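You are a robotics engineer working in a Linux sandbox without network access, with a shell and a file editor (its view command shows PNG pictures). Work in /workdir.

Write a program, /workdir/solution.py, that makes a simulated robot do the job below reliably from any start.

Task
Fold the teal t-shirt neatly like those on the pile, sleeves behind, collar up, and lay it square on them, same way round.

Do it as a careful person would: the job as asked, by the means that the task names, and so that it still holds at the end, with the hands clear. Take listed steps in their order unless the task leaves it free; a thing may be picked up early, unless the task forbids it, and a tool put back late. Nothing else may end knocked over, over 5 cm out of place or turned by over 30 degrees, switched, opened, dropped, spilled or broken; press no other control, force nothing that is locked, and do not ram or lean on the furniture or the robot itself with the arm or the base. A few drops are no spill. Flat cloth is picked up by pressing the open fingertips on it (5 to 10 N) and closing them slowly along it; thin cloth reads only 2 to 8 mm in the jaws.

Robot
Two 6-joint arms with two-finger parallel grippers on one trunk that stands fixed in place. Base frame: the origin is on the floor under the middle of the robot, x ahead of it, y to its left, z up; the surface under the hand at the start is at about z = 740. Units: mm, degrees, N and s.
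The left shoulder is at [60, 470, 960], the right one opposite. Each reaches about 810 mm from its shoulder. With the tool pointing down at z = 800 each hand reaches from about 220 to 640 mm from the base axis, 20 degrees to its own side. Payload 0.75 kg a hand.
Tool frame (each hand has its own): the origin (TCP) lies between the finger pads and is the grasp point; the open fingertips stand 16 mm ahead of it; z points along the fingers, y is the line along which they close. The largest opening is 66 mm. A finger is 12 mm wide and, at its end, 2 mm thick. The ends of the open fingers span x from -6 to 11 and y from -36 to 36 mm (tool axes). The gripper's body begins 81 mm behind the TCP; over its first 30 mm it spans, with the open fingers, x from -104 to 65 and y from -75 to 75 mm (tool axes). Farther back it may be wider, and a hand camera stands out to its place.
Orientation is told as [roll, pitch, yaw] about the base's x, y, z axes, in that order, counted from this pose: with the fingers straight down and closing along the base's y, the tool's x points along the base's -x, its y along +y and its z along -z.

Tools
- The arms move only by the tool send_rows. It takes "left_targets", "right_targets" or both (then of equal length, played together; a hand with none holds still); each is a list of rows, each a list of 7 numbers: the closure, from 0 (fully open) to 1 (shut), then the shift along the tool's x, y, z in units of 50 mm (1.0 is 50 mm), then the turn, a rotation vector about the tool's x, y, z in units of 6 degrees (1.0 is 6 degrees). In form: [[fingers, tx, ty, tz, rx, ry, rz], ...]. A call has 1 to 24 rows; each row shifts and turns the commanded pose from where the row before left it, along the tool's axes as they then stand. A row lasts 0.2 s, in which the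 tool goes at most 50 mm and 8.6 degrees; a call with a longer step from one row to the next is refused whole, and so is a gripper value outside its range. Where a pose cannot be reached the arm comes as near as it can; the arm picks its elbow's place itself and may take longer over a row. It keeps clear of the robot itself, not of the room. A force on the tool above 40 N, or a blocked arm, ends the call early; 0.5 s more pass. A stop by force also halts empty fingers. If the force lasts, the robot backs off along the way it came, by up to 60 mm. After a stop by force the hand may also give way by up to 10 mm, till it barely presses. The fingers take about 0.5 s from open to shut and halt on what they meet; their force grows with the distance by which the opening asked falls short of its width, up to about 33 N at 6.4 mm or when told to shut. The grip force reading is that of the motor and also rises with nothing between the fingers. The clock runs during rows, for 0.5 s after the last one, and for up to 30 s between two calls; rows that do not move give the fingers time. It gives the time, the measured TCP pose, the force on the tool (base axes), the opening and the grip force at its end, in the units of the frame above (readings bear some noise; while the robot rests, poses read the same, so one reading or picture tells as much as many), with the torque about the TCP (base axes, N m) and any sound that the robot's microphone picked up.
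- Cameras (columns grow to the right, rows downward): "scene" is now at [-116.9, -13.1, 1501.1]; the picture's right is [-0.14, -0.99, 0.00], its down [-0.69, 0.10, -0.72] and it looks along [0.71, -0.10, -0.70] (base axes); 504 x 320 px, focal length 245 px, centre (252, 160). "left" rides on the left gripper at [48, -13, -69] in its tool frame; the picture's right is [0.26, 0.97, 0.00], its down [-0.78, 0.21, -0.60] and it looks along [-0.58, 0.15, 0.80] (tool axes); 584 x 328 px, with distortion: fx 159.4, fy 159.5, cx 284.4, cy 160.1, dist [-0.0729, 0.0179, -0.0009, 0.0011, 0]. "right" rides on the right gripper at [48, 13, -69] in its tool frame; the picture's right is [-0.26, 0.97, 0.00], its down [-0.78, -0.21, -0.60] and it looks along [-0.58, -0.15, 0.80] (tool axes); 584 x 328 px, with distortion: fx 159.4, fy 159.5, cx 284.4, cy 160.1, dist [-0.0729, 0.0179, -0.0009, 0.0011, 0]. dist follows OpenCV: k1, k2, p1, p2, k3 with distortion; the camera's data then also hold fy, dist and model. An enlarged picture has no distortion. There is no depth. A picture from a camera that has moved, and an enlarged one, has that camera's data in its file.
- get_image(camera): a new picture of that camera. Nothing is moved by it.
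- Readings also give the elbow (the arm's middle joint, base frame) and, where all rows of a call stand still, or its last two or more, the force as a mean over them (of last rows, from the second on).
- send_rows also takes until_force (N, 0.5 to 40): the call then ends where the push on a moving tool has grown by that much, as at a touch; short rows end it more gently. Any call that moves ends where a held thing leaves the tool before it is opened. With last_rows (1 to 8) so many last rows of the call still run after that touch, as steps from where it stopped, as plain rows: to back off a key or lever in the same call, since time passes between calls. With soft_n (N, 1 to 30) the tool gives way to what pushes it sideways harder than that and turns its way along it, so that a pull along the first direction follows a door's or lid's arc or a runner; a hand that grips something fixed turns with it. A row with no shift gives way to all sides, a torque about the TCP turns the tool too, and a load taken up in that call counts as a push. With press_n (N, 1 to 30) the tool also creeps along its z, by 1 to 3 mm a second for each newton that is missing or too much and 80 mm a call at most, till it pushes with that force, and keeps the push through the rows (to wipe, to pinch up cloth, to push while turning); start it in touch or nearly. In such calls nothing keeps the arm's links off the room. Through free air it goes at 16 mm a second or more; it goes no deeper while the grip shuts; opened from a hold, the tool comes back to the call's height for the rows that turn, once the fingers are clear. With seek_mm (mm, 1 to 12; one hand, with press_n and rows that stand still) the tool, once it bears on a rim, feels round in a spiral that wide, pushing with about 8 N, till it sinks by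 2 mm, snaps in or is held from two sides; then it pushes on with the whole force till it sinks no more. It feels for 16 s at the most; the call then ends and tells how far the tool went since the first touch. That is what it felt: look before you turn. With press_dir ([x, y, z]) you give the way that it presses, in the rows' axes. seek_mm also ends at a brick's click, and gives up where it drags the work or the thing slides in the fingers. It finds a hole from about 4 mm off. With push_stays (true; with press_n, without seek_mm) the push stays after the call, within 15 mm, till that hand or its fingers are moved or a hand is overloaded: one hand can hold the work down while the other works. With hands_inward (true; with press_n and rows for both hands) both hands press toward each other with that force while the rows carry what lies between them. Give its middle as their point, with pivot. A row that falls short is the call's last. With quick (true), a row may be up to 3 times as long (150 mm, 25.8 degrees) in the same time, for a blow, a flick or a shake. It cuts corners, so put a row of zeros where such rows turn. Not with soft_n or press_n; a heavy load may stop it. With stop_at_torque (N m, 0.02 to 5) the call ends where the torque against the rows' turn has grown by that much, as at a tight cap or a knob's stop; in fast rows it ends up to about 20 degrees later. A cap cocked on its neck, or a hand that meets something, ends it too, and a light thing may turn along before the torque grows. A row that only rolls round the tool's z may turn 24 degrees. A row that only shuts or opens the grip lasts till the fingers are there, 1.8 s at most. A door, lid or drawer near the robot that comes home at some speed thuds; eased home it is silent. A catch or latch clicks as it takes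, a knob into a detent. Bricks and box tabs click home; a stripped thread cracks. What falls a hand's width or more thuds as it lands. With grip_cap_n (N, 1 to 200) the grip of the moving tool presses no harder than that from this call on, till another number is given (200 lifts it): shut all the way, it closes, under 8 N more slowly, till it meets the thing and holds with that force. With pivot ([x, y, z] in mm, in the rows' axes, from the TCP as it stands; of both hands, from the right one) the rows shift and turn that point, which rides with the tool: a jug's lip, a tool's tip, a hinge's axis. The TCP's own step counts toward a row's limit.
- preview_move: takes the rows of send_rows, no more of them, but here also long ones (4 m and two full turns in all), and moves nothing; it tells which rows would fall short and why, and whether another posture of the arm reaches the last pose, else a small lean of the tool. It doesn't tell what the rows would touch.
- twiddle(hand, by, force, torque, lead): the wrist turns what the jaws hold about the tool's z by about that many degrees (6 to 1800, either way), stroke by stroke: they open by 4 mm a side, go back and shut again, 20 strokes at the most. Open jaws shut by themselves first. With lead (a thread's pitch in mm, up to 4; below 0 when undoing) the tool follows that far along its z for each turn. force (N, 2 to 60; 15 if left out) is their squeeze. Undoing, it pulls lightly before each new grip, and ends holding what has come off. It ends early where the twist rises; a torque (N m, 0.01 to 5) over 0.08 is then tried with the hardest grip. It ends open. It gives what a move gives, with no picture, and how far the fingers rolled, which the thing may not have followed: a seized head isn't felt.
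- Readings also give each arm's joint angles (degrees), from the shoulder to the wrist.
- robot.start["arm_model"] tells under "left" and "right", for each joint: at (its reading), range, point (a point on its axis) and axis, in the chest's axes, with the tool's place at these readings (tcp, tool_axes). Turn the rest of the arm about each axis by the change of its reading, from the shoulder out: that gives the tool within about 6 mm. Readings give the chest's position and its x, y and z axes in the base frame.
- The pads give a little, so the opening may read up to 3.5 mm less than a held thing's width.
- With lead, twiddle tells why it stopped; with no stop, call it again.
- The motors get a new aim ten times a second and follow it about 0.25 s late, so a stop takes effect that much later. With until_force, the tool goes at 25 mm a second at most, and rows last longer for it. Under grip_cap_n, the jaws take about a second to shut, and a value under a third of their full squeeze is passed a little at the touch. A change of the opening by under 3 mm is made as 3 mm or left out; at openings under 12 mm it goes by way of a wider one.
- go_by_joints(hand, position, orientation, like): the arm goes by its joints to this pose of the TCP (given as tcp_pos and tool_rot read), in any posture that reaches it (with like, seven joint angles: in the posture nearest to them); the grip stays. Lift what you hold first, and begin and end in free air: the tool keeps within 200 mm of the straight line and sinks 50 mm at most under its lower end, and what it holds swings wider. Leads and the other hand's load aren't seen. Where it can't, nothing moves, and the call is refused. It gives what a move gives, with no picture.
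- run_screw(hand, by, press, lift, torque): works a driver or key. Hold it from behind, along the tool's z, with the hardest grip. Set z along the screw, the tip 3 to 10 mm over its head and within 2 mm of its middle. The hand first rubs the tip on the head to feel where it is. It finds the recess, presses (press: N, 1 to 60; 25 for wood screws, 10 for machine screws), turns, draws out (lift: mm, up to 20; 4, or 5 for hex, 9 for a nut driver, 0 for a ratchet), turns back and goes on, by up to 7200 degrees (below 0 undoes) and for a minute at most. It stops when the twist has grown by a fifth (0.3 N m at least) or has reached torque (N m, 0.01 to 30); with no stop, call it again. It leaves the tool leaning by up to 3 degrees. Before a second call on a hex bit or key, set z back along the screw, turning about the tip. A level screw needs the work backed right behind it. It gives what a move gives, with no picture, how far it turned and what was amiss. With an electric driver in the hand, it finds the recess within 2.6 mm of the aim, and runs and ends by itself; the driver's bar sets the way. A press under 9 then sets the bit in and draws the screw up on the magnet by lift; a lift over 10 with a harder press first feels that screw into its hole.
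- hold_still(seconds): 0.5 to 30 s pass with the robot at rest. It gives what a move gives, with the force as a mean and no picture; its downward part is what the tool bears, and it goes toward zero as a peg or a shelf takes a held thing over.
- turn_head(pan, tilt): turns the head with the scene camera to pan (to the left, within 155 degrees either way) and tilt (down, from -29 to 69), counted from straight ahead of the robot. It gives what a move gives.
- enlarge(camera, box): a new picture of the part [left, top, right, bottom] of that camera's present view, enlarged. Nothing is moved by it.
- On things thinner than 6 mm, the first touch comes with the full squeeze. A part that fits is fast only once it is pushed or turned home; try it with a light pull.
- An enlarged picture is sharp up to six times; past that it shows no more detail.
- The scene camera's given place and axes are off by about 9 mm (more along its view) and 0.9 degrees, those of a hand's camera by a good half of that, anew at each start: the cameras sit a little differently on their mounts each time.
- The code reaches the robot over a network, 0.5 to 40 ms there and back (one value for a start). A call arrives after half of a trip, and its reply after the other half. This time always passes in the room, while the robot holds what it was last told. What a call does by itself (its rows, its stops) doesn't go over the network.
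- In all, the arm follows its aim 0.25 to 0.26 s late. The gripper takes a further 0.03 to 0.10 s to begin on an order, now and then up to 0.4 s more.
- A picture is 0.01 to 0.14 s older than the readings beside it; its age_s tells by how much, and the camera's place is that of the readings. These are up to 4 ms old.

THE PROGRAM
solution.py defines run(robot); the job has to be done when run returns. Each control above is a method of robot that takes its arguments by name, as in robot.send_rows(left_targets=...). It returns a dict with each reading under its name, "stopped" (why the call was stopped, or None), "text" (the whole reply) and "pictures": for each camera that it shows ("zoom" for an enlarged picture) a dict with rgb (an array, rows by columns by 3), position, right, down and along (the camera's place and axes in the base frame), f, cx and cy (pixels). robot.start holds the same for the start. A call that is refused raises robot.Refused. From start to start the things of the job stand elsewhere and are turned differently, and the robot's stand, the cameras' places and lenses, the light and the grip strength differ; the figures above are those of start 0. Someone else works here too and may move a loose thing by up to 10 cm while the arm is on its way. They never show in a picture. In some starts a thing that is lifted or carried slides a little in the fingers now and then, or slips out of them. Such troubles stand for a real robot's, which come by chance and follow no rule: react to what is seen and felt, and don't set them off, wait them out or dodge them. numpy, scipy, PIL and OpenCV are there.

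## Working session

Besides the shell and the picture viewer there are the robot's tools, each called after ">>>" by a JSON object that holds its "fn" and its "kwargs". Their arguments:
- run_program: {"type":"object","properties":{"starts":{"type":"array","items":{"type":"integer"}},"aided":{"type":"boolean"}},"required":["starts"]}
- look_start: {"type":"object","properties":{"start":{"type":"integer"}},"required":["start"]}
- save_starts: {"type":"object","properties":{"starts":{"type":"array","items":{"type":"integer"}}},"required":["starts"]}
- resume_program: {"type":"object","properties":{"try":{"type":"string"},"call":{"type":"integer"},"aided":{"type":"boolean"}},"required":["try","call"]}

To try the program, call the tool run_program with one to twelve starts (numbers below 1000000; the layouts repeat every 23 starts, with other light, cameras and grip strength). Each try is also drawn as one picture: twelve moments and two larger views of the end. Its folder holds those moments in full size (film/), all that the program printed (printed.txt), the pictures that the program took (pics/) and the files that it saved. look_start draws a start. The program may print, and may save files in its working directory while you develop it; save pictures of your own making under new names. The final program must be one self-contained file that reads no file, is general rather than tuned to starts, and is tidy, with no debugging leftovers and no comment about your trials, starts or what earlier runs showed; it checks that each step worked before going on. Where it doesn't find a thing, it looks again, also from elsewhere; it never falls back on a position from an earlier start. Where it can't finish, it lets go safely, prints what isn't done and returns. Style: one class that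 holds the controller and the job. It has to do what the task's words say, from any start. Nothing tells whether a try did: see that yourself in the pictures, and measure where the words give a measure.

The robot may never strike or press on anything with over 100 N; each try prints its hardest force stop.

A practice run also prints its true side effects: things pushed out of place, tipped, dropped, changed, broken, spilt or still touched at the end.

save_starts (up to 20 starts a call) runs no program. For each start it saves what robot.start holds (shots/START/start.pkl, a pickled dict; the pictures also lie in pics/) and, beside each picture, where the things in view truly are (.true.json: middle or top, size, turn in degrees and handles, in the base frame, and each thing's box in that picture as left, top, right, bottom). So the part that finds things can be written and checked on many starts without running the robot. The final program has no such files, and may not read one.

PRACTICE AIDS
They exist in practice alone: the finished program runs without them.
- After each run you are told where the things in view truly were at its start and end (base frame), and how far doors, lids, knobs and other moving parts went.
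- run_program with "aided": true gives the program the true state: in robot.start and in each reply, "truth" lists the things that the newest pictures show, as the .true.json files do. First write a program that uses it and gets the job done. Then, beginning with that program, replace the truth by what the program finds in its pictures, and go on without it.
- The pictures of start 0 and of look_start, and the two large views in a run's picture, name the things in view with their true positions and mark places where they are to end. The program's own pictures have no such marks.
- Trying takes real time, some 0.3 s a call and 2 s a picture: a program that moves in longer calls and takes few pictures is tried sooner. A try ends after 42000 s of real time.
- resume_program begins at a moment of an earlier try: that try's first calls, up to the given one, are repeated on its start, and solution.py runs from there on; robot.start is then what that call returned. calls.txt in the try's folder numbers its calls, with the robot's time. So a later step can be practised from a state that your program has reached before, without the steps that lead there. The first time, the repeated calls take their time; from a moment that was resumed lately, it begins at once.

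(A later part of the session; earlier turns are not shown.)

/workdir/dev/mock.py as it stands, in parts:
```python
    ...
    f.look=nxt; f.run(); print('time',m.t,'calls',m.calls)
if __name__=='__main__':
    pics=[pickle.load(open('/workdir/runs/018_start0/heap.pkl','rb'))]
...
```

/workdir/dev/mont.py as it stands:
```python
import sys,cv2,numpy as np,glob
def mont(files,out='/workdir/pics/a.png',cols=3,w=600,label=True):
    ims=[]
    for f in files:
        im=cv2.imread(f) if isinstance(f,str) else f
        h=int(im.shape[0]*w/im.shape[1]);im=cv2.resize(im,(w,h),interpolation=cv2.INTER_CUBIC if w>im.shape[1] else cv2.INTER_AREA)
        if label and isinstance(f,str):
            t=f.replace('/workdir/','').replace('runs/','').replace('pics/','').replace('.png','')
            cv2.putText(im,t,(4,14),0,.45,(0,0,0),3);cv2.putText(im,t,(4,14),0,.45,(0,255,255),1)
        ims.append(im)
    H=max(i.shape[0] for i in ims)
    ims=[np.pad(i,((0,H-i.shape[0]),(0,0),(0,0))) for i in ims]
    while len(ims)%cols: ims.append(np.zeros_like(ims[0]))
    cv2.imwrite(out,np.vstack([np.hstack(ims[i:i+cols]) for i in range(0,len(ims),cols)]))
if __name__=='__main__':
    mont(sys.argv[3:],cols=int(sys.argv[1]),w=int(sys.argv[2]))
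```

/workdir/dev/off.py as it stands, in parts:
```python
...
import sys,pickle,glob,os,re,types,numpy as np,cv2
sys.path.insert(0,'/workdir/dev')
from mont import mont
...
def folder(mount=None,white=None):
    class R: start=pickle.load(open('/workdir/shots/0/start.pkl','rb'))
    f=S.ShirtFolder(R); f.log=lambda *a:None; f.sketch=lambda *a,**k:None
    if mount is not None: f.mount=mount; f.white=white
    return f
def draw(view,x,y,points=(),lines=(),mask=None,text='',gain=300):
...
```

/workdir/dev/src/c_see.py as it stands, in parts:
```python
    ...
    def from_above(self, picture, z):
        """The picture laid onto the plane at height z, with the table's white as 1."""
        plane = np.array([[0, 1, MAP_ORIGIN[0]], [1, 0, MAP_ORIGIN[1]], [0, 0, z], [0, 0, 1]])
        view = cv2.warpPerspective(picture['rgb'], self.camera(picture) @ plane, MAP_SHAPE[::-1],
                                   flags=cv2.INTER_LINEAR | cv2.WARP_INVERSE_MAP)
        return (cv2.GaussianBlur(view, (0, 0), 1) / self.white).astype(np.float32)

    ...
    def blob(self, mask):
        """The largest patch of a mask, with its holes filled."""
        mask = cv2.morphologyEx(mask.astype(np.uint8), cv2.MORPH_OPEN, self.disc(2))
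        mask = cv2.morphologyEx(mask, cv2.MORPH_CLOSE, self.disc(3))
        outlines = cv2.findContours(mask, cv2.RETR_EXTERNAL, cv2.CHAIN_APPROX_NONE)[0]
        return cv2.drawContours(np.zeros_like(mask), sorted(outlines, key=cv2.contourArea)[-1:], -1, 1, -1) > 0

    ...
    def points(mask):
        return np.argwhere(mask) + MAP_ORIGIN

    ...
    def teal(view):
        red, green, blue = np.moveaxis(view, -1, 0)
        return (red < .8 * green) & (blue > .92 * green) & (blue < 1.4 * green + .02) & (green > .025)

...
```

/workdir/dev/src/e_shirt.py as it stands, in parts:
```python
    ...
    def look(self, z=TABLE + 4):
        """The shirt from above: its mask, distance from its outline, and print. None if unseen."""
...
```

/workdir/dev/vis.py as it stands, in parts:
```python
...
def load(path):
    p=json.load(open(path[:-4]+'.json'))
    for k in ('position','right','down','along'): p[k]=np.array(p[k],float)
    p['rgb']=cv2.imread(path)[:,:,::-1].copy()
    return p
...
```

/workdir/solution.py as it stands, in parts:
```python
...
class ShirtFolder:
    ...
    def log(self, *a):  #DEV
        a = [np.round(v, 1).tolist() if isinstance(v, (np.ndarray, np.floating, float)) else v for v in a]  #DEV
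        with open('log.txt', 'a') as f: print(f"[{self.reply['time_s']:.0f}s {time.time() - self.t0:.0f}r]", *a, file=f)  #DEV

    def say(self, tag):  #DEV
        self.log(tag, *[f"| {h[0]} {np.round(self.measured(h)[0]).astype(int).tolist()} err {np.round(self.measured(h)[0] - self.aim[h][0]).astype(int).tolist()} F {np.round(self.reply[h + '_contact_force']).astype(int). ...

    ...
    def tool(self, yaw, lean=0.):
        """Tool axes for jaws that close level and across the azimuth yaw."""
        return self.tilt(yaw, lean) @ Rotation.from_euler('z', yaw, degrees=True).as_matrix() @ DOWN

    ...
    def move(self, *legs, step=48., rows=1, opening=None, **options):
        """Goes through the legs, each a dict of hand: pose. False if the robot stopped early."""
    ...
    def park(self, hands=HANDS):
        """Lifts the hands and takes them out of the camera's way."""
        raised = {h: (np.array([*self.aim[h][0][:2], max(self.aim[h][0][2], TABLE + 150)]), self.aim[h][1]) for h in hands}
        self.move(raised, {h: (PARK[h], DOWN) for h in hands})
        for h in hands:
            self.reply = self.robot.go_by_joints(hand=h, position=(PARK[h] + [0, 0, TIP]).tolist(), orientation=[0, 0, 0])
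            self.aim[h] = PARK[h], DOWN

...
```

>>> {"fn": "run_program", "kwargs": {"starts": [0,1,3,4,5,6,8,10,13,16,17,19], "aided": true}}

```text
start 0: the program ran to its end; ended at 91 s after 62 calls; force stops 0; side effects: none; picture: runs/019_start0/film.png
truly, at the start (base frame, mm): teal crew t-shirt middle [446.0, 159.0, 768.0], its own corners (two of the hem, then the upper outer ends) [[381.0, 168.0, 742.0], [421.0, 85.0, 742.0], [455.0, 63.0, 741.0], [391.0, 234.0, 741.0]], the middle of its top edge [547.0, 152.0, 742.0], 21% lying open; folded red crew t-shirt middle [342.0, -359.0, 771.0], turned -90.0 degrees; folded blue crew t-shirt middle [353.0, -367.0, 750.0], turned -92.0 degrees
truly, at the end (base frame, mm): teal crew t-shirt middle [477.0, 76.0, 746.0], its own corners (two of the hem, then the upper outer ends) [[262.0, 215.0, 742.0], [259.0, -70.0, 751.0], [579.0, -78.0, 741.0], [550.0, 250.0, 741.0]], the middle of its top edge [666.0, 83.0, 744.0], 87% lying open; folded red crew t-shirt middle [342.0, -359.0, 771.0], turned -90.0 degrees; folded blue crew t-shirt middle [353.0, -367.0, 750.0], turned -92.0 degrees

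start 1: the program ran to its end; ended at 91 s after 62 calls; force stops 0; side effects: none; picture: runs/019_start1/film.png
truly, at the start (base frame, mm): teal crew t-shirt middle [426.0, 18.0, 768.0], its own corners (two of the hem, then the upper outer ends) [[361.0, 27.0, 742.0], [400.0, -55.0, 742.0], [434.0, -78.0, 741.0], [371.0, 94.0, 741.0]], the middle of its top edge [527.0, 10.0, 742.0], 20% lying open; folded red crew t-shirt middle [323.0, -269.0, 771.0], turned -105.0 degrees; folded blue crew t-shirt middle [330.0, -280.0, 750.0], turned -108.0 degrees
truly, at the end (base frame, mm): teal crew t-shirt middle [481.0, 71.0, 745.0], its own corners (two of the hem, then the upper outer ends) [[267.0, 224.0, 742.0], [261.0, -80.0, 754.0], [574.0, -74.0, 750.0], [560.0, 250.0, 741.0]], the middle of its top edge [676.0, 71.0, 744.0], 90% lying open

start 3: the program ran to its end; ended at 150 s after 99 calls; force stops 0; side effects: none; picture: runs/019_start3/film.png
truly, at the start (base frame, mm): teal crew t-shirt middle [345.0, 20.0, 768.0], its own corners (two of the hem, then the upper outer ends) [[280.0, 32.0, 742.0], [317.0, -52.0, 742.0], [350.0, -76.0, 741.0], [293.0, 98.0, 741.0]], the middle of its top edge [446.0, 10.0, 742.0], 21% lying open; folded red crew t-shirt middle [407.0, -271.0, 771.0], turned -69.0 degrees; folded blue crew t-shirt middle [420.0, -273.0, 750.0], turned -72.0 degrees
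truly, at the end (base frame, mm): teal crew t-shirt middle [483.0, 65.0, 745.0], its own corners (two of the hem, then the upper outer ends) [[259.0, 210.0, 748.0], [266.0, -81.0, 742.0], [575.0, -83.0, 741.0], [555.0, 231.0, 741.0]], the middle of its top edge [675.0, 69.0, 742.0], 91% lying open

start 4: the program ran to its end; ended at 93 s after 62 calls; force stops 0; side effects: none; picture: runs/019_start4/film.png
truly, at the start (base frame, mm): teal crew t-shirt middle [335.0, 49.0, 768.0], its own corners (two of the hem, then the upper outer ends) [[272.0, 66.0, 742.0], [301.0, -21.0, 742.0], [332.0, -48.0, 741.0], [290.0, 131.0, 741.0]], the middle of its top edge [435.0, 30.0, 742.0], 21% lying open; folded red crew t-shirt middle [453.0, -315.0, 771.0], turned -110.0 degrees; folded blue crew t-shirt middle [458.0, -323.0, 750.0], turned -113.0 degrees
truly, at the end (base frame, mm): teal crew t-shirt middle [478.0, 59.0, 745.0], its own corners (two of the hem, then the upper outer ends) [[261.0, 213.0, 751.0], [261.0, -90.0, 751.0], [566.0, -86.0, 741.0], [564.0, 244.0, 741.0]], the middle of its top edge [669.0, 57.0, 742.0], 90% lying open; folded red crew t-shirt middle [453.0, -315.0, 771.0], turned -110.0 degrees

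start 5: the program ran to its end; ended at 92 s after 62 calls; force stops 0; side effects: none; picture: runs/019_start5/film.png
truly, at the start (base frame, mm): teal crew t-shirt middle [416.0, 44.0, 768.0], its own corners (two of the hem, then the upper outer ends) [[351.0, 49.0, 742.0], [397.0, -31.0, 742.0], [432.0, -51.0, 741.0], [357.0, 116.0, 741.0]], the middle of its top edge [518.0, 44.0, 742.0], 21% lying open; folded red crew t-shirt middle [360.0, -413.0, 771.0], turned -90.0 degrees
truly, at the end (base frame, mm): teal crew t-shirt middle [476.0, 66.0, 745.0], its own corners (two of the hem, then the upper outer ends) [[261.0, 201.0, 742.0], [266.0, -94.0, 753.0], [575.0, -86.0, 741.0], [554.0, 231.0, 741.0]], the middle of its top edge [663.0, 83.0, 745.0], 89% lying open; folded red crew t-shirt middle [360.0, -413.0, 771.0], turned -90.0 degrees; folded blue crew t-shirt middle [371.0, -422.0, 750.0], turned -93.0 degrees

start 6: the program ran to its end; ended at 88 s after 62 calls; force stops 0; side effects: none; picture: runs/019_start6/film.png
truly, at the start (base frame, mm): teal crew t-shirt middle [325.0, 105.0, 768.0], its own corners (two of the hem, then the upper outer ends) [[267.0, 136.0, 742.0], [277.0, 45.0, 742.0], [301.0, 11.0, 741.0], [299.0, 195.0, 741.0]], the middle of its top edge [419.0, 64.0, 742.0], 20% lying open; folded red crew t-shirt middle [446.0, -388.0, 771.0], turned -72.0 degrees; folded blue crew t-shirt middle [459.0, -388.0, 750.0], turned -74.0 degrees
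truly, at the end (base frame, mm): teal crew t-shirt middle [471.0, 72.0, 745.0], its own corners (two of the hem, then the upper outer ends) [[246.0, 221.0, 742.0], [260.0, -83.0, 753.0], [577.0, -71.0, 741.0], [540.0, 249.0, 741.0]], the middle of its top edge [663.0, 81.0, 742.0], 87% lying open; folded red crew t-shirt middle [446.0, -388.0, 771.0], turned -72.0 degrees; folded blue crew t-shirt middle [459.0, -388.0, 750.0], turned -74.0 degrees

start 8: the program ran to its end; ended at 90 s after 62 calls; force stops 0; side effects: none; picture: runs/019_start8/film.png
truly, at the start (base frame, mm): teal crew t-shirt middle [411.0, 115.0, 768.0], its own corners (two of the hem, then the upper outer ends) [[346.0, 117.0, 742.0], [395.0, 39.0, 742.0], [431.0, 20.0, 741.0], [349.0, 184.0, 741.0]], the middle of its top edge [513.0, 119.0, 742.0], 20% lying open; folded red crew t-shirt middle [430.0, -385.0, 771.0], turned -101.0 degrees; folded blue crew t-shirt middle [438.0, -399.0, 750.0], turned -104.0 degrees
truly, at the end (base frame, mm): teal crew t-shirt middle [484.0, 55.0, 745.0], its own corners (two of the hem, then the upper outer ends) [[273.0, 213.0, 742.0], [258.0, -92.0, 753.0], [563.0, -99.0, 741.0], [564.0, 226.0, 741.0]], the middle of its top edge [680.0, 49.0, 742.0], 88% lying open; folded red crew t-shirt middle [430.0, -385.0, 771.0], turned -101.0 degrees; folded blue crew t-shirt middle [438.0, -399.0, 750.0], turned -104.0 degrees

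start 10: the program ran to its end; ended at 92 s after 63 calls; force stops 0; side effects: none; picture: runs/019_start10/film.png
truly, at the start (base frame, mm): teal crew t-shirt middle [557.0, 186.0, 768.0], its own corners (two of the hem, then the upper outer ends) [[498.0, 214.0, 742.0], [511.0, 123.0, 742.0], [537.0, 91.0, 741.0], [527.0, 274.0, 741.0]], the middle of its top edge [652.0, 149.0, 742.0], 21% lying open; folded red crew t-shirt middle [542.0, -304.0, 771.0], turned -103.0 degrees; folded blue crew t-shirt middle [550.0, -317.0, 750.0], turned -105.0 degrees
truly, at the end (base frame, mm): teal crew t-shirt middle [509.0, 70.0, 746.0], its own corners (two of the hem, then the upper outer ends) [[297.0, 229.0, 742.0], [306.0, -85.0, 749.0], [595.0, -89.0, 741.0], [579.0, 256.0, 741.0]], the middle of its top edge [698.0, 81.0, 742.0], 85% lying open; yellow wide-footed mug middle [3.0, 737.0, 772.0], turned 30.0 degrees

start 13: the program ran to its end; ended at 144 s after 91 calls; force stops 0; side effects: none; picture: runs/019_start13/film.png
truly, at the start (base frame, mm): teal crew t-shirt middle [439.0, 66.0, 768.0], its own corners (two of the hem, then the upper outer ends) [[384.0, 102.0, 742.0], [385.0, 10.0, 742.0], [406.0, -25.0, 741.0], [422.0, 158.0, 741.0]], the middle of its top edge [528.0, 16.0, 742.0], 20% lying open; folded red crew t-shirt middle [450.0, -357.0, 771.0], turned -115.0 degrees
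truly, at the end (base frame, mm): teal crew t-shirt middle [482.0, 73.0, 745.0], its own corners (two of the hem, then the upper outer ends) [[271.0, 222.0, 744.0], [269.0, -79.0, 752.0], [588.0, -71.0, 741.0], [573.0, 249.0, 741.0]], the middle of its top edge [667.0, 92.0, 742.0], 88% lying open; folded red crew t-shirt middle [450.0, -357.0, 771.0], turned -115.0 degrees; folded blue crew t-shirt middle [455.0, -363.0, 750.0], turned -117.0 degrees

start 16: the program ran to its end; ended at 95 s after 62 calls; force stops 0; side effects: none; picture: runs/019_start16/film.png
truly, at the start (base frame, mm): teal crew t-shirt middle [408.0, 39.0, 768.0], its own corners (two of the hem, then the upper outer ends) [[343.0, 39.0, 742.0], [395.0, -37.0, 742.0], [431.0, -55.0, 741.0], [343.0, 106.0, 741.0]], the middle of its top edge [510.0, 47.0, 742.0], 20% lying open; folded red crew t-shirt middle [383.0, -327.0, 771.0], turned -63.0 degrees; folded blue crew t-shirt middle [396.0, -332.0, 750.0], turned -65.0 degrees
truly, at the end (base frame, mm): teal crew t-shirt middle [471.0, 71.0, 746.0], its own corners (two of the hem, then the upper outer ends) [[257.0, 227.0, 742.0], [256.0, -78.0, 752.0], [562.0, -86.0, 741.0], [556.0, 250.0, 741.0]], the middle of its top edge [657.0, 71.0, 742.0], 87% lying open; folded red crew t-shirt middle [383.0, -327.0, 771.0], turned -63.0 degrees; folded blue crew t-shirt middle [396.0, -332.0, 750.0], turned -65.0 degrees

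start 17: the program ran to its end; ended at 167 s after 104 calls; force stops 0; side effects: none; picture: runs/019_start17/film.png
truly, at the start (base frame, mm): teal crew t-shirt middle [381.0, 117.0, 768.0], its own corners (two of the hem, then the upper outer ends) [[319.0, 137.0, 742.0], [344.0, 49.0, 742.0], [374.0, 21.0, 741.0], [340.0, 201.0, 741.0]], the middle of its top edge [480.0, 94.0, 742.0], 20% lying open; folded red crew t-shirt middle [469.0, -318.0, 771.0], turned -77.0 degrees; folded blue crew t-shirt middle [483.0, -317.0, 750.0], turned -80.0 degrees
truly, at the end (base frame, mm): teal crew t-shirt middle [480.0, 66.0, 746.0], its own corners (two of the hem, then the upper outer ends) [[274.0, 233.0, 757.0], [250.0, -50.0, 742.0], [514.0, -106.0, 755.0], [587.0, 214.0, 741.0]], the middle of its top edge [668.0, 43.0, 742.0], 82% lying open

start 19: the program ran to its end; ended at 177 s after 113 calls; force stops 0; side effects: none; picture: runs/019_start19/film.png
truly, at the start (base frame, mm): teal crew t-shirt middle [427.0, 85.0, 768.0], its own corners (two of the hem, then the upper outer ends) [[362.0, 82.0, 742.0], [417.0, 8.0, 742.0], [454.0, -8.0, 741.0], [359.0, 149.0, 741.0]], the middle of its top edge [528.0, 97.0, 742.0], 20% lying open; folded red crew t-shirt middle [470.0, -212.0, 771.0], turned -72.0 degrees; folded blue crew t-shirt middle [483.0, -212.0, 750.0], turned -75.0 degrees
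truly, at the end (base frame, mm): teal crew t-shirt middle [442.0, -187.0, 794.0], its own corners (two of the hem, then the upper outer ends) [[489.0, -88.0, 787.0], [537.0, -275.0, 784.0], [521.0, -202.0, 784.0], [491.0, -173.0, 788.0]], the middle of its top edge [549.0, -115.0, 783.0], 34% lying open
```

```bash
cd /workdir; cat > dev/looks.py <<'E'
import sys;sys.path.insert(0,'/workdir/dev')
from off import *
def one(fn,x=(200,740),y=(-200,380),gain=230,auto=0):
    pic,mount,white,T,z=pickle.load(open(fn,'rb')); f=folder(mount,white); v=f.from_above(pic,z)
    m=f.blob(f.teal(v)); c=f.points(m).mean(0)
    if auto: x=(c[0]-auto,c[0]+auto); y=(c[1]-auto,c[1]+auto)
    elif c[1]<-60 or c[1]>230: y=(c[1]-290,c[1]+290)
    v=v*np.clip(.42/np.median(v[m][:,1]),1,2)
    return draw(v,x,y,text=re.sub(r'.*start(\d+)/look(\d+).*',r'\1:\2',fn),gain=gain)
if __name__=='__main__':
    run=sys.argv[1]; w=int(sys.argv[3]); sel=sys.argv[4] if len(sys.argv)>4 else ':'
    starts=sys.argv[2].split(',') if sys.argv[2]!='all' else sorted((d.split('start')[1] for d in glob.glob(f'/workdir/runs/{run}_*')),key=int)
    auto=int(sys.argv[6]) if len(sys.argv)>6 else 0
    rows=[[one(fn,auto=auto) for fn in eval(f"sorted(glob.glob('/workdir/runs/{run}_start{s}/look*.pkl'))[{sel}]")] for s in starts]
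    if len(sys.argv)>5: mont([i for r in rows for i in r],cols=int(sys.argv[5]),w=w)
    else:
        n=max(map(len,rows)); mont([im for r in rows for im in r+[r[0]*0]*(n-len(r))],cols=n,w=w)
E
python3 dev/looks.py 019 all 220 1: 8; cut -c1-210 runs/019_start0/log.txt | tail -32
```

```text
[13s 17r] mount [-0.0, 0.4, 0.1, -3.5, 3.0, -4.7] res [-0.9, 3.6, -2.2, 1.4, -0.1, -0.4, 1.2, -1.3, 2.2, -2.0, -0.6, 0.1]
[19s 25r] pile [333.7, -354.9] 1.4 [219.2, 175.9] {'centre': [342.0, -359.0, 771.0], 'yaw': -90.0} {'centre': [353.0, -367.0, 750.0], 'yaw': -92.0}
[19s 25r] clear -248.3 lane 70
[19s 27r] look 2 area 32666 print 0 {'centre': [446.0, 159.0, 768.0], 'top_z': 813.0, 'own_corners': [[381.0, 168.0, 742.0], [421.0, 85.0, 742.0], [455.0, 63.0, 741.0], [391.0, 234.0, 741.0]], 'lies_open': 0.21
[19s 27r] fit 156.0 156.0 [625.6, 144.7, 0.0] cost 16215.9 hem [95, 68, 50, 22, 9, 14, 3, 23, 50] top [196, 192, 196, 188, 179, 179, 187, 179, 180] left [52, 45, 45, 34, 40, 49, 71] right [96, 81, 64, 60, 65, 7
[19s 27r] pinch [366.0, 221.0] [462.0, 66.0] [[-39.1, 21.5], [53.1, 23.5]]
[24s 56r] near | l [366, 221, 744] err [-1, 2, 0] F [-1, 3, 9] w 46.4 g 0 | r [463, 66, 742] err [-1, -5, -2] F [-12, -14, 14] w 45.8 g 0
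[26s 81r] pressed | l [366, 221, 745] err [0, 1, 2] F [-2, 2, 9] w 46.4 g 0 | r [463, 66, 742] err [-2, -6, 2] F [1, 2, 8] w 45.8 g 0
[27s 139r] pinched | l [367, 221, 744] err [0, 2, 3] F [0, 0, 6] w 2.7 g 29 | r [470, 59, 742] err [5, -12, 3] F [-3, -5, 7] w 2.9 g 32
[30s 239r] carried | l [378, 163, 1173] err [-2, 0, -7] F [-2, 2, -3] w 2.7 g 29 | r [382, -19, 1162] err [2, 4, -18] F [0, 0, -2] w 2.9 g 32
[37s 422r] STOP stopped in row 12 (right hand): the force on the tool changed by as much as was asked; the commanded pose now lies on the row's line, as far along as the tool got
[37s 422r] carried | l [379, 303, 1175] err [0, 0, 0] F [-2, -1, -1] w 2.7 g 29 | r [373, -163, 1173] err [0, 0, 0] F [-1, -2, -3] w 2.9 g 32
[37s 422r] taut 233.0
[41s 545r] carried | l [598, 299, 759] err [0, -1, 5] F [-4, -2, 1] w 2.7 g 28 | r [589, -157, 756] err [-3, 3, 2] F [-4, 0, 1] w 2.9 g 32
[50s 642r] look 3 area 99768 print 834 {'centre': [523.0, 96.0, 746.0], 'top_z': 768.0, 'own_corners': [[349.0, 273.0, 742.0], [330.0, -43.0, 750.0], [615.0, -148.0, 747.0], [555.0, 312.0, 742.0]], 'lies_open':
[50s 642r] fit 156.0 156.0 [500.2, 208.5, 83.3] cost 3232.9 hem [-10, -16, 12, 23, 20, 17, 14, 12, 15] top [5, -1, 7, 12, 40, 72, 76, 63, 57] left [16, 8, 6, 3, 1, -3, -4] right [4, 0, 3, 8, 12, 25, 29]
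[50s 642r] pinch [365.0, 250.0] [350.0, -26.0] [[0.0, 2.7], [0.0, 2.7]]
[54s 651r] near | l [364, 250, 742] err [-3, 1, -2] F [0, 0, 2] w 45.8 g 0 | r [350, -28, 742] err [-1, -5, -2] F [-2, -3, 4] w 45.8 g 0
[56s 670r] pressed | l [365, 250, 742] err [-2, 0, 2] F [-2, 2, 11] w 45.6 g 0 | r [350, -27, 741] err [0, -4, 2] F [-2, -4, 7] w 45.8 g 0
[57s 703r] pinched | l [365, 244, 742] err [-2, -6, 3] F [0, -2, 8] w 6.9 g 5 | r [349, -24, 742] err [-1, -1, 3] F [-2, -2, 6] w 2.7 g 33
[60s 758r] carried | l [380, 207, 1175] err [0, -3, -5] F [-3, 1, -4] w 3.4 g 33 | r [379, -61, 1167] err [-1, 9, -13] F [3, 6, 3] w 2.7 g 33
[61s 780r] STOP stopped in row 2 (left hand): the force on the tool changed by as much as was asked; the commanded pose now lies on the row's line, as far along as the tool got
[61s 780r] carried | l [377, 208, 1171] err [0, 0, 0] F [-2, -1, -2] w 3.4 g 33 | r [374, -70, 1165] err [0, 0, 0] F [-3, 0, -2] w 2.7 g 33
[61s 780r] taut 139.2
[69s 882r] carried | l [282, 204, 760] err [8, -2, 6] F [0, -1, 2] w 3.4 g 33 | r [279, -61, 759] err [8, 5, 5] F [1, 2, 1] w 2.7 g 33
[76s 896r] look 4 area 131043 print 4994 {'centre': [477.0, 76.0, 746.0], 'top_z': 769.0, 'own_corners': [[262.0, 215.0, 742.0], [259.0, -70.0, 751.0], [579.0, -78.0, 741.0], [550.0, 250.0, 741.0]], 'lies_open'
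[76s 897r] fit 156.0 156.0 [539.0, 76.6, 0.6] cost 325.0 hem [0, -1, -1, -1, -1, 0, 1, -1, 4] top [-10, -8, -2, -8, -2, 7, 9, 15, 11] left [6, 2, 0, 0, 3, 1, 1] right [7, 6, 4, 1, -1, 0, 1]
[76s 897r] pinch [644.5, -7.3] [275.9, -8.2] [[-39.2, 40.0], [0.6, 0.0]]
[81s 903r] near | l [639, -2, 752] err [-12, 12, 8] F [-5, 4, 2] w 46.4 g 0 | r [274, -13, 756] err [-3, -9, 12] F [-1, -1, 2] w 45.8 g 0
[82s 910r] pressed | l [639, -2, 751] err [-3, 5, 2] F [-5, 3, 3] w 46.4 g 0 | r [275, -12, 754] err [-2, -8, 2] F [-1, -1, 0] w 45.8 g 0
[83s 917r] pinched | l [640, -3, 752] err [-3, 4, 4] F [-1, 1, 2] w 0.0 g 23 | r [274, -13, 752] err [-3, -8, 2] F [-1, -2, 0] w 0.0 g 25
[91s 942r] look 5 area 130802 print 4993 {'centre': [477.0, 76.0, 746.0], 'top_z': 769.0, 'own_corners': [[262.0, 215.0, 742.0], [259.0, -70.0, 751.0], [579.0, -78.0, 741.0], [550.0, 250.0, 741.0]], 'lies_open'
```

View /workdir/pics/a.png

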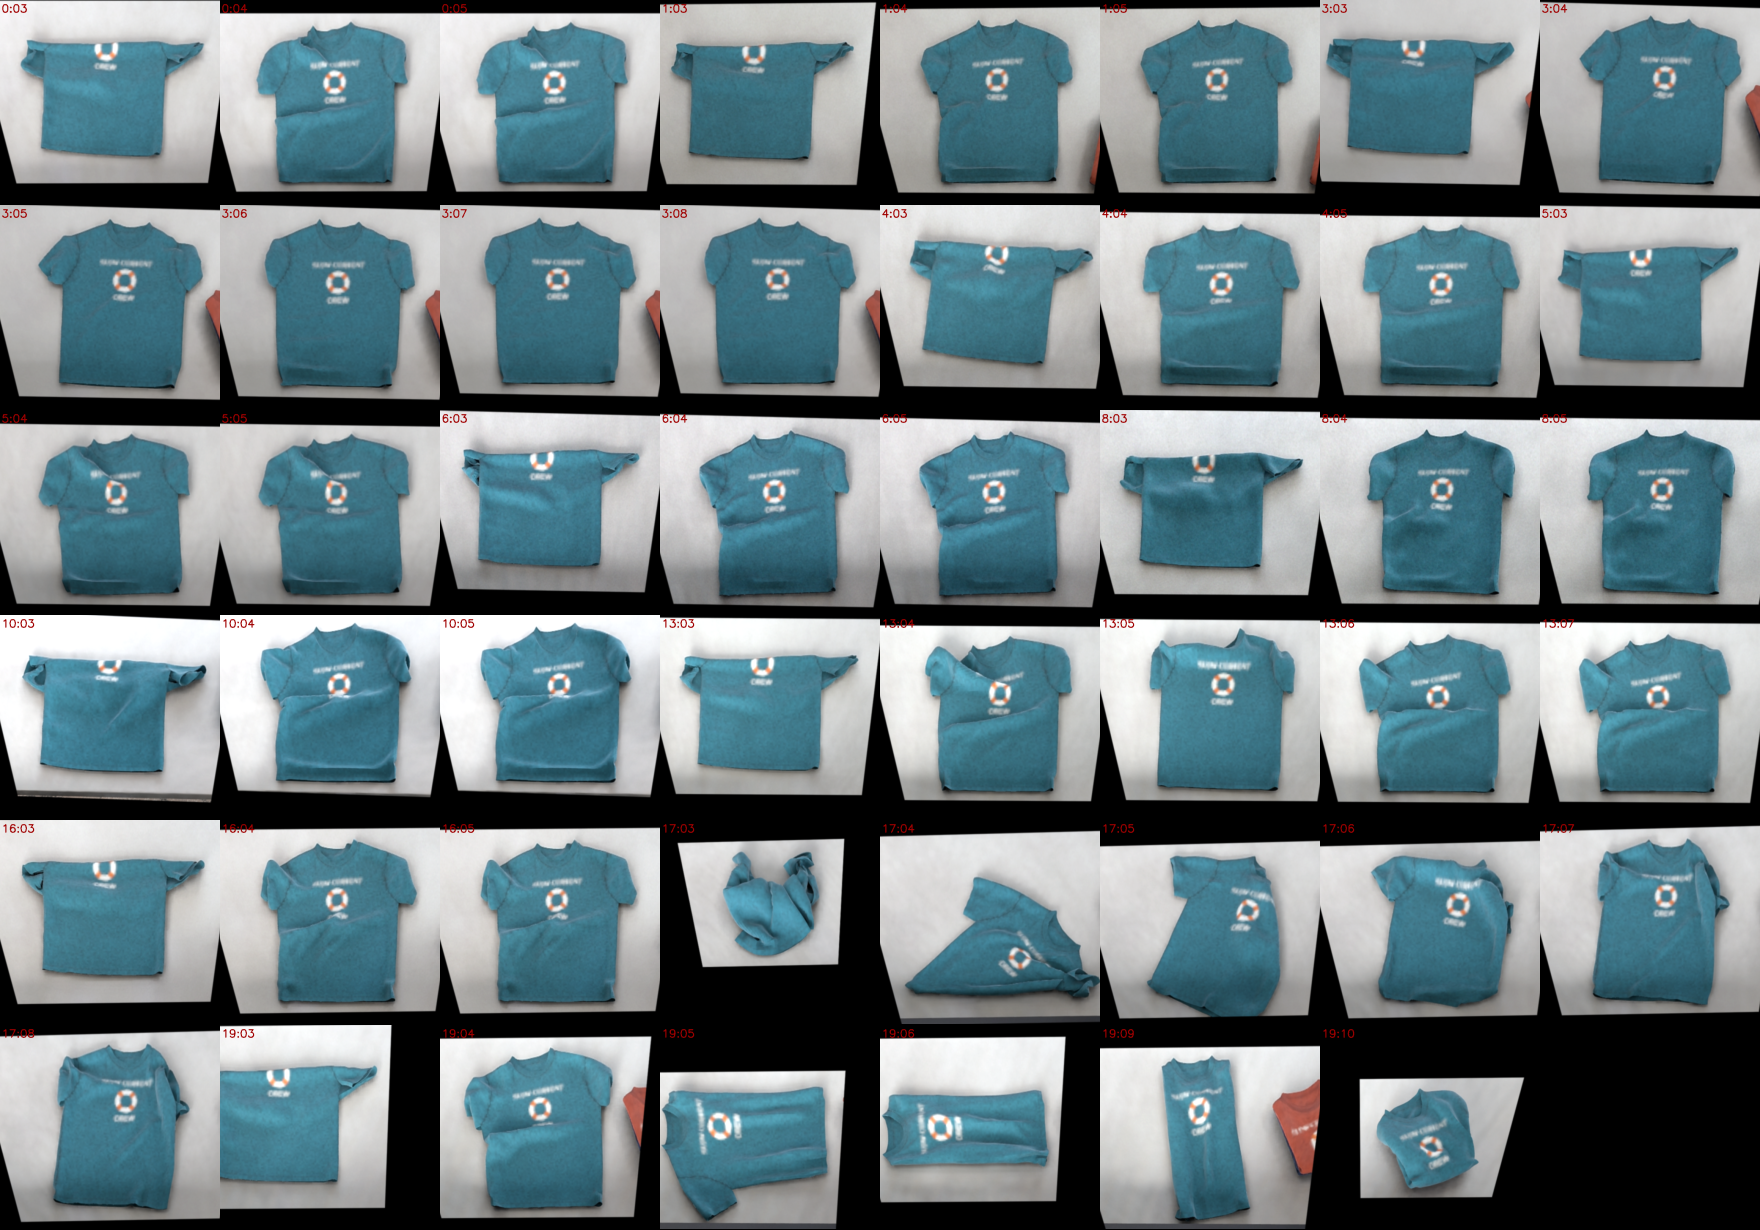

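```bash
cd /workdir; sed -n 46,56p runs/019_start0/calls.txt | cut -c1-420; for s in 1 3 4 5 6 8 10 13 16 17 19; do echo "== $s"; grep -E "pinch|near|pressed" runs/019_start$s/log.txt | tail -4 | cut -c1-170; done
```

```text
46 71.1 s send_rows
47 74.6 s send_rows
48 75.4 s go_by_joints
49 76.1 s go_by_joints
50 76.1 s get_image
51 76.2 s enlarge
52 80.4 s send_rows
53 81.1 s send_rows
54 81.8 s send_rows
55 83.1 s send_rows
56 84.4 s send_rows
== 1
[76s 961r] pinch [648.8, -15.7] [279.2, -20.7] [[-39.5, 40.0], [0.6, 0.0]]
[81s 967r] near | l [646, -12, 766] err [-7, 9, 22] F [-4, 4, 2] w 46.5 g 0 | r [279, -22, 758] err [1, -4, 14] F [0, 0, 1] w 45.9 g 0
[82s 971r] pressed | l [646, -12, 765] err [21, -15, 2] F [-4, 3, 2] w 46.5 g 0 | r [279, -22, 750] err [1, -4, 2] F [1, -2, 0] w 45.9 g 0
[83s 975r] pinched | l [646, -11, 764] err [22, -14, 2] F [-3, 4, 2] w 0.0 g 24 | r [278, -23, 749] err [0, -4, 1] F [-1, 0, 1] w 0.0 g 19
== 3
[135s 1266r] pinch [652.6, -17.6] [287.2, -20.8] [[-39.5, 40.0], [0.1, 0.0]]
[140s 1271r] near | l [649, -15, 778] err [-7, 6, 34] F [-2, 2, 3] w 45.9 g 0 | r [286, -27, 756] err [-2, -11, 12] F [0, -2, 1] w 45.9 g 0
[141s 1273r] pressed | l [649, -15, 778] err [45, -36, 2] F [-1, 1, 2] w 45.9 g 0 | r [286, -27, 749] err [-2, -11, 2] F [-1, -2, 1] w 45.9 g 0
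[142s 1275r] pinched | l [648, -15, 776] err [44, -36, 1] F [-4, 4, 2] w 0.0 g 25 | r [286, -26, 747] err [-2, -11, 1] F [0, -2, 1] w 0.0 g 26
== 4
[76s 874r] pinch [653.3, -26.6] [280.6, -27.7] [[-39.9, 40.0], [0.2, 0.0]]
[81s 878r] near | l [649, -24, 799] err [-7, 4, 55] F [2, -1, 2] w 45.9 g 0 | r [282, -30, 782] err [4, -6, 38] F [-1, 0, 1] w 46.2 g 0
[82s 879r] pressed | l [648, -23, 797] err [1162, -975, 2] F [2, 0, 0] w 45.9 g 0 | r [282, -30, 771] err [3, -5, 2] F [1, 0, 1] w 46.2 g 0
[83s 881r] pinched | l [647, -22, 793] err [1161, -974, -1] F [3, -1, 0] w 0.0 g 26 | r [282, -30, 770] err [3, -6, 2] F [1, 0, 1] w 0.0 g 26
== 5
[77s 903r] pinch [636.8, -11.2] [273.7, -30.1] [[-39.8, 40.0], [0.4, 0.0]]
[82s 907r] near | l [634, -5, 751] err [-5, 13, 7] F [-5, 4, 1] w 46.2 g 0 | r [274, -31, 759] err [0, -3, 15] F [1, 1, 2] w 46.0 g 0
[83s 908r] pressed | l [634, -6, 750] err [1, 7, 2] F [-6, 4, 2] w 46.2 g 0 | r [274, -31, 756] err [0, -3, 2] F [0, 0, 2] w 46.0 g 0
[84s 909r] pinched | l [635, -6, 752] err [2, 6, 4] F [1, -1, 1] w 0.0 g 22 | r [274, -32, 754] err [1, -4, 2] F [1, 1, 1] w 0.0 g 26
== 6
[73s 895r] pinch [651.0, -1.1] [275.4, -22.1] [[-38.6, 40.0], [3.7, 0.0]]
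[78s 905r] near | l [647, 3, 756] err [-9, 9, 12] F [-5, 4, 2] w 46.4 g 0 | r [275, -27, 758] err [0, -9, 14] F [-1, -1, 2] w 45.6 g 0
[79s 908r] pressed | l [647, 3, 755] err [4, -1, 2] F [-4, 4, 3] w 46.4 g 0 | r [275, -26, 756] err [0, -9, 2] F [1, 1, 1] w 45.6 g 0
[80s 915r] pinched | l [648, 1, 757] err [5, -3, 5] F [-1, 1, 1] w 0.0 g 23 | r [274, -26, 753] err [-1, -9, 0] F [0, -2, 0] w 0.0 g 23
== 8
[75s 887r] pinch [645.3, -34.2] [273.6, -20.5] [[-40.7, 40.0], [-2.2, 0.0]]
[80s 891r] near | l [644, -30, 784] err [-3, 7, 40] F [1, -2, 0] w 45.9 g 0 | r [273, -23, 757] err [-2, -5, 13] F [0, -1, 1] w 46.5 g 0
[81s 894r] pressed | l [643, -29, 781] err [74, -58, 2] F [2, -1, 1] w 45.9 g 0 | r [273, -22, 747] err [-1, -4, 2] F [1, 0, 1] w 46.5 g 0
[82s 901r] pinched | l [643, -29, 781] err [74, -58, 3] F [0, -1, 1] w 0.0 g 25 | r [274, -22, 746] err [-1, -4, 2] F [1, 0, 1] w 0.0 g 26
== 10
[73s 882r] pinch [680.6, -22.8] [317.3, -16.4] [[-38.5, 40.0], [-0.9, 0.0]]
[79s 887r] near | l [678, -19, 840] err [-5, 8, 96] F [-1, 1, 2] w 45.6 g 0 | r [317, -18, 803] err [-1, -3, 59] F [1, 0, 1] w 46.3 g 0
[80s 888r] pressed | l [677, -18, 837] err [2101, -1665, 2] F [-2, 2, 2] w 45.6 g 0 | r [317, -17, 793] err [-1, -3, 2] F [1, 0, 1] w 46.3 g 0
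[82s 889r] pinched | l [678, -18, 839] err [2102, -1665, 5] F [-2, 1, 4] w 0.0 g 22 | r [318, -17, 792] err [0, -3, 2] F [1, 1, 1] w 0.0 g 18
== 13
[129s 1287r] pinch [648.7, -17.5] [291.0, -19.1] [[-39.6, 40.0], [-0.9, 0.0]]
[134s 1291r] near | l [645, -14, 766] err [-8, 7, 22] F [0, 0, 1] w 46.5 g 0 | r [292, -21, 758] err [1, -5, 14] F [0, 0, 1] w 46.0 g 0
[135s 1292r] pressed | l [644, -14, 764] err [20, -16, 2] F [0, 0, 1] w 46.5 g 0 | r [291, -22, 750] err [1, -5, 2] F [0, -1, 2] w 46.0 g 0
[136s 1293r] pinched | l [644, -14, 762] err [19, -16, 1] F [1, -1, 0] w 0.0 g 15 | r [292, -20, 750] err [1, -4, 3] F [0, 0, 0] w 0.0 g 16
== 16
[79s 959r] pinch [650.5, -16.1] [277.8, -14.6] [[-39.5, 40.0], [0.4, 0.0]]
[84s 970r] near | l [646, -14, 767] err [-9, 4, 23] F [-1, 0, 1] w 46.2 g 0 | r [277, -18, 757] err [-2, -6, 13] F [0, 0, 1] w 45.8 g 0
[85s 978r] pressed | l [646, -14, 766] err [23, -22, 2] F [1, 0, 0] w 46.2 g 0 | r [277, -17, 750] err [-1, -6, 2] F [0, 0, 2] w 45.8 g 0
[87s 986r] pinched | l [646, -14, 766] err [23, -21, 2] F [-1, 0, 1] w 0.0 g 24 | r [277, -17, 748] err [-1, -5, 1] F [1, 1, 1] w 0.0 g 22
== 17
[152s 1446r] pinch [632.1, -49.6] [277.2, -3.6] [[-42.2, 40.0], [-4.4, 0.0]]
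[157s 1451r] near | l [629, -45, 783] err [-5, 8, 39] F [1, -1, 1] w 46.4 g 0 | r [278, -5, 758] err [1, -4, 14] F [0, 0, 1] w 45.8 g 0
[158s 1456r] pressed | l [628, -45, 781] err [75, -66, 2] F [1, 0, 1] w 46.4 g 0 | r [278, -5, 747] err [1, -3, 2] F [1, 1, 1] w 45.6 g 0
[160s 1466r] pinched | l [627, -45, 779] err [74, -65, 1] F [1, 0, 0] w 0.0 g 24 | r [278, -5, 744] err [1, -4, 0] F [0, 0, 3] w 2.0 g 31
== 19
[152s 1295r] pinch [420.2, 179.8] [439.4, 31.0] [[-82.6, 25.0], [97.4, 25.0]]
[157s 1302r] near | l [420, 180, 745] err [-1, 4, 1] F [-4, 4, 14] w 53.3 g 0 | r [440, 31, 741] err [-2, -3, -3] F [-4, -5, 8] w 52.9 g 1
[159s 1314r] pressed | l [421, 180, 745] err [0, 3, 2] F [-2, 2, 10] w 53.3 g 1 | r [440, 32, 741] err [-1, -4, 2] F [-3, -4, 7] w 52.9 g 1
[161s 1343r] pinched | l [420, 178, 745] err [-2, 1, 3] F [0, 0, 6] w 5.2 g 15 | r [439, 33, 740] err [-2, -3, 3] F [-1, 0, 8] w 4.1 g 24
```

```bash
cd /workdir; cat > dev/src/t_x.py <<'E'

    def run(self):
        self.park()
        def show(tag):
            r=self.reply; self.say(tag); self.log(r['stopped'], [k for k in r if not k.startswith(('left_','right_'))], [l for l in r['text'].split('\n') if not l.startswith(('left_', 'right_', 'chest', 'head', 'time'))])
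        self.move({'left':(np.array([500,200,900.]),self.tool(0,20)),'right':(np.array([300,-200,900.]),self.tool(0))}); show('a')
        self.move({'left':(np.array([800,0,900.]),self.tool(0,20)),'right':(np.array([300,-200,1000.]),self.tool(0))}); show('b')
        self.move({'left':(np.array([800,0,903.]),self.tool(0,20)),'right':(np.array([300,-200,1003.]),self.tool(0))},rows=3); show('c')
        self.move({'left':(np.array([500,200,900.]),self.tool(0,20)),'right':(np.array([300,-200,900.]),self.tool(0))}); show('a')
        self.park()
        self.move({'left':(np.array([400,50,900.]),self.tool(-90,0)),'right':(np.array([400,-50,900.]),self.tool(90,0))}); show('d')
        self.move({'left':(np.array([400,200,900.]),self.tool(-90,0)),'right':(np.array([400,-200,900.]),self.tool(90,0))}); show('e')
E
cat dev/src/[a-r]_*.py dev/src/t_x.py > solution.py
```

```text
(no output)
```

>>> {"fn": "run_program", "kwargs": {"starts": [0], "aided": true}}

```text
start 0: the program ran to its end; ended at 22 s after 12 calls; force stops 1, the hardest at 55 N; side effects: none; picture: runs/020_start0/film.png
truly, at the start (base frame, mm): teal crew t-shirt middle [446.0, 159.0, 768.0], its own corners (two of the hem, then the upper outer ends) [[381.0, 168.0, 742.0], [421.0, 85.0, 742.0], [455.0, 63.0, 741.0], [391.0, 234.0, 741.0]], the middle of its top edge [547.0, 152.0, 742.0], 21% lying open; folded red crew t-shirt middle [342.0, -359.0, 771.0], turned -90.0 degrees; folded blue crew t-shirt middle [353.0, -367.0, 750.0], turned -92.0 degrees
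truly, at the end (base frame, mm): teal crew t-shirt middle [446.0, 159.0, 768.0], its own corners (two of the hem, then the upper outer ends) [[381.0, 168.0, 742.0], [421.0, 85.0, 742.0], [455.0, 63.0, 741.0], [391.0, 234.0, 741.0]], the middle of its top edge [547.0, 152.0, 742.0], 21% lying open; folded red crew t-shirt middle [342.0, -359.0, 771.0], turned -90.0 degrees; folded blue crew t-shirt middle [353.0, -367.0, 750.0], turned -92.0 degrees
```

```bash
cd /workdir; cut -c1-900 runs/020_start0/log.txt
```

```text
[8s 5r] a | l [492, 204, 890] err [-8, 4, -10] F [-2, 1, 0] w 65.9 g 0 | r [294, -206, 894] err [-6, -6, -6] F [-1, -1, -1] w 65.9 g 0
[8s 5r] None ['stopped', 'text', 'time_s', "left joints allow a turn about the tool's z of", "right joints allow a turn about the tool's z of", 'chest position', 'chest axes', 'head pan, tilt', 'truth', 'pictures'] ["left joints allow a turn about the tool's z of: [220.0, -130.0]", "right joints allow a turn about the tool's z of: [120.0, -220.0]"]
[9s 6r] b | l [607, 125, 887] err [-193, 125, -13] F [-3, 1, 1] w 65.9 g 0 | r [296, -204, 936] err [-4, -4, -64] F [1, 0, -1] w 65.9 g 0
[9s 6r] None ['stopped', 'text', 'time_s', 'left hand out of reach, approached as far as the arm can', "left joints allow a turn about the tool's z of", "right joints allow a turn about the tool's z of", 'chest position', 'chest axes', 'head pan, tilt', 'truth', 'pictures'] ['left hand out of reach, approached as far as the arm can: row 4 (row 4: the arm is stretched; short by 46.0 mm and 0.0 degrees)', "left joints allow a turn about the tool's z of: [210.0, -140.0]", "right joints allow a turn about the tool's z of: [120.0, -220.0]"]
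[10s 7r] c | l [607, 125, 890] err [-193, 125, -13] F [-2, 0, 1] w 65.9 g 0 | r [296, -204, 940] err [-4, -4, -63] F [0, 0, -1] w 65.9 g 0
[10s 7r] None ['stopped', 'text', 'time_s', "left joints allow a turn about the tool's z of", "right joints allow a turn about the tool's z of", 'chest position', 'chest axes', 'head pan, tilt', 'truth', 'pictures'] ["left joints allow a turn about the tool's z of: [210.0, -140.0]", "right joints allow a turn about the tool's z of: [120.0, -220.0]"]
[13s 9r] a | l [312, 326, 895] err [-188, 126, -5] F [2, -1, 0] w 65.9 g 0 | r [299, -201, 848] err [-1, -1, -52] F [0, 0, 0] w 65.9 g 0
[13s 9r] None ['stopped', 'text', 'time_s', "left joints allow a turn about the tool's z of", "right joints allow a turn about the tool's z of", 'chest position', 'chest axes', 'head pan, tilt', 'truth', 'pictures'] ["left joints allow a turn about the tool's z of: [220.0, -120.0]", "right joints allow a turn about the tool's z of: [120.0, -220.0]"]
[21s 16r] STOP stopped in row 13 (right hand): the force on the tool passed its limit at 55 N (the readings are from after the stop) (hand on the other arm); the commanded pose is now the measured one
[21s 16r] d | l [394, 115, 897] err [0, 0, 0] F [3, -3, 0] w 65.9 g 0 | r [394, -115, 898] err [0, 0, 0] F [3, 3, 0] w 65.9 g 0
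[21s 16r] stopped in row 13 (right hand): the force on the tool passed its limit at 55 N (the readings are from after the stop) (hand on the other arm); the commanded pose is now the measured one ['stopped', 'text', 'time_s', 'left hand out of reach, approached as far as the arm can', 'right hand out of reach, approached as far as the arm can', "left joints allow a turn about the tool's z of", "right joints allow a turn about the tool's z of", 'chest position', 'chest axes', 'head pan, tilt', 'stops so far', 'stopped in row 13 (right hand)', 'truth', 'pictures'] ['left hand out of reach, approached as far as the arm can: row 13 (row 13: the arm would meet the other arm; short by 20.0 mm and 3.0 degrees)', 'right hand out of reach, approached as far as the arm can: row 13 (row 13: the arm would meet the other arm; short by 12.0 mm and 2.0 degrees)', "left joints allow a turn about the too
[22s 17r] e | l [399, 198, 902] err [-1, -2, 2] F [3, -3, -1] w 65.9 g 0 | r [398, -197, 901] err [-2, 3, 1] F [3, 3, -1] w 65.9 g 0
[22s 17r] None ['stopped', 'text', 'time_s', "left joints allow a turn about the tool's z of", "right joints allow a turn about the tool's z of", 'chest position', 'chest axes', 'head pan, tilt', 'stops so far', 'truth', 'pictures'] ["left joints allow a turn about the tool's z of: [120.0, -220.0]", "right joints allow a turn about the tool's z of: [220.0, -120.0]", 'stops so far: 1, the hardest at 55 N']
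```

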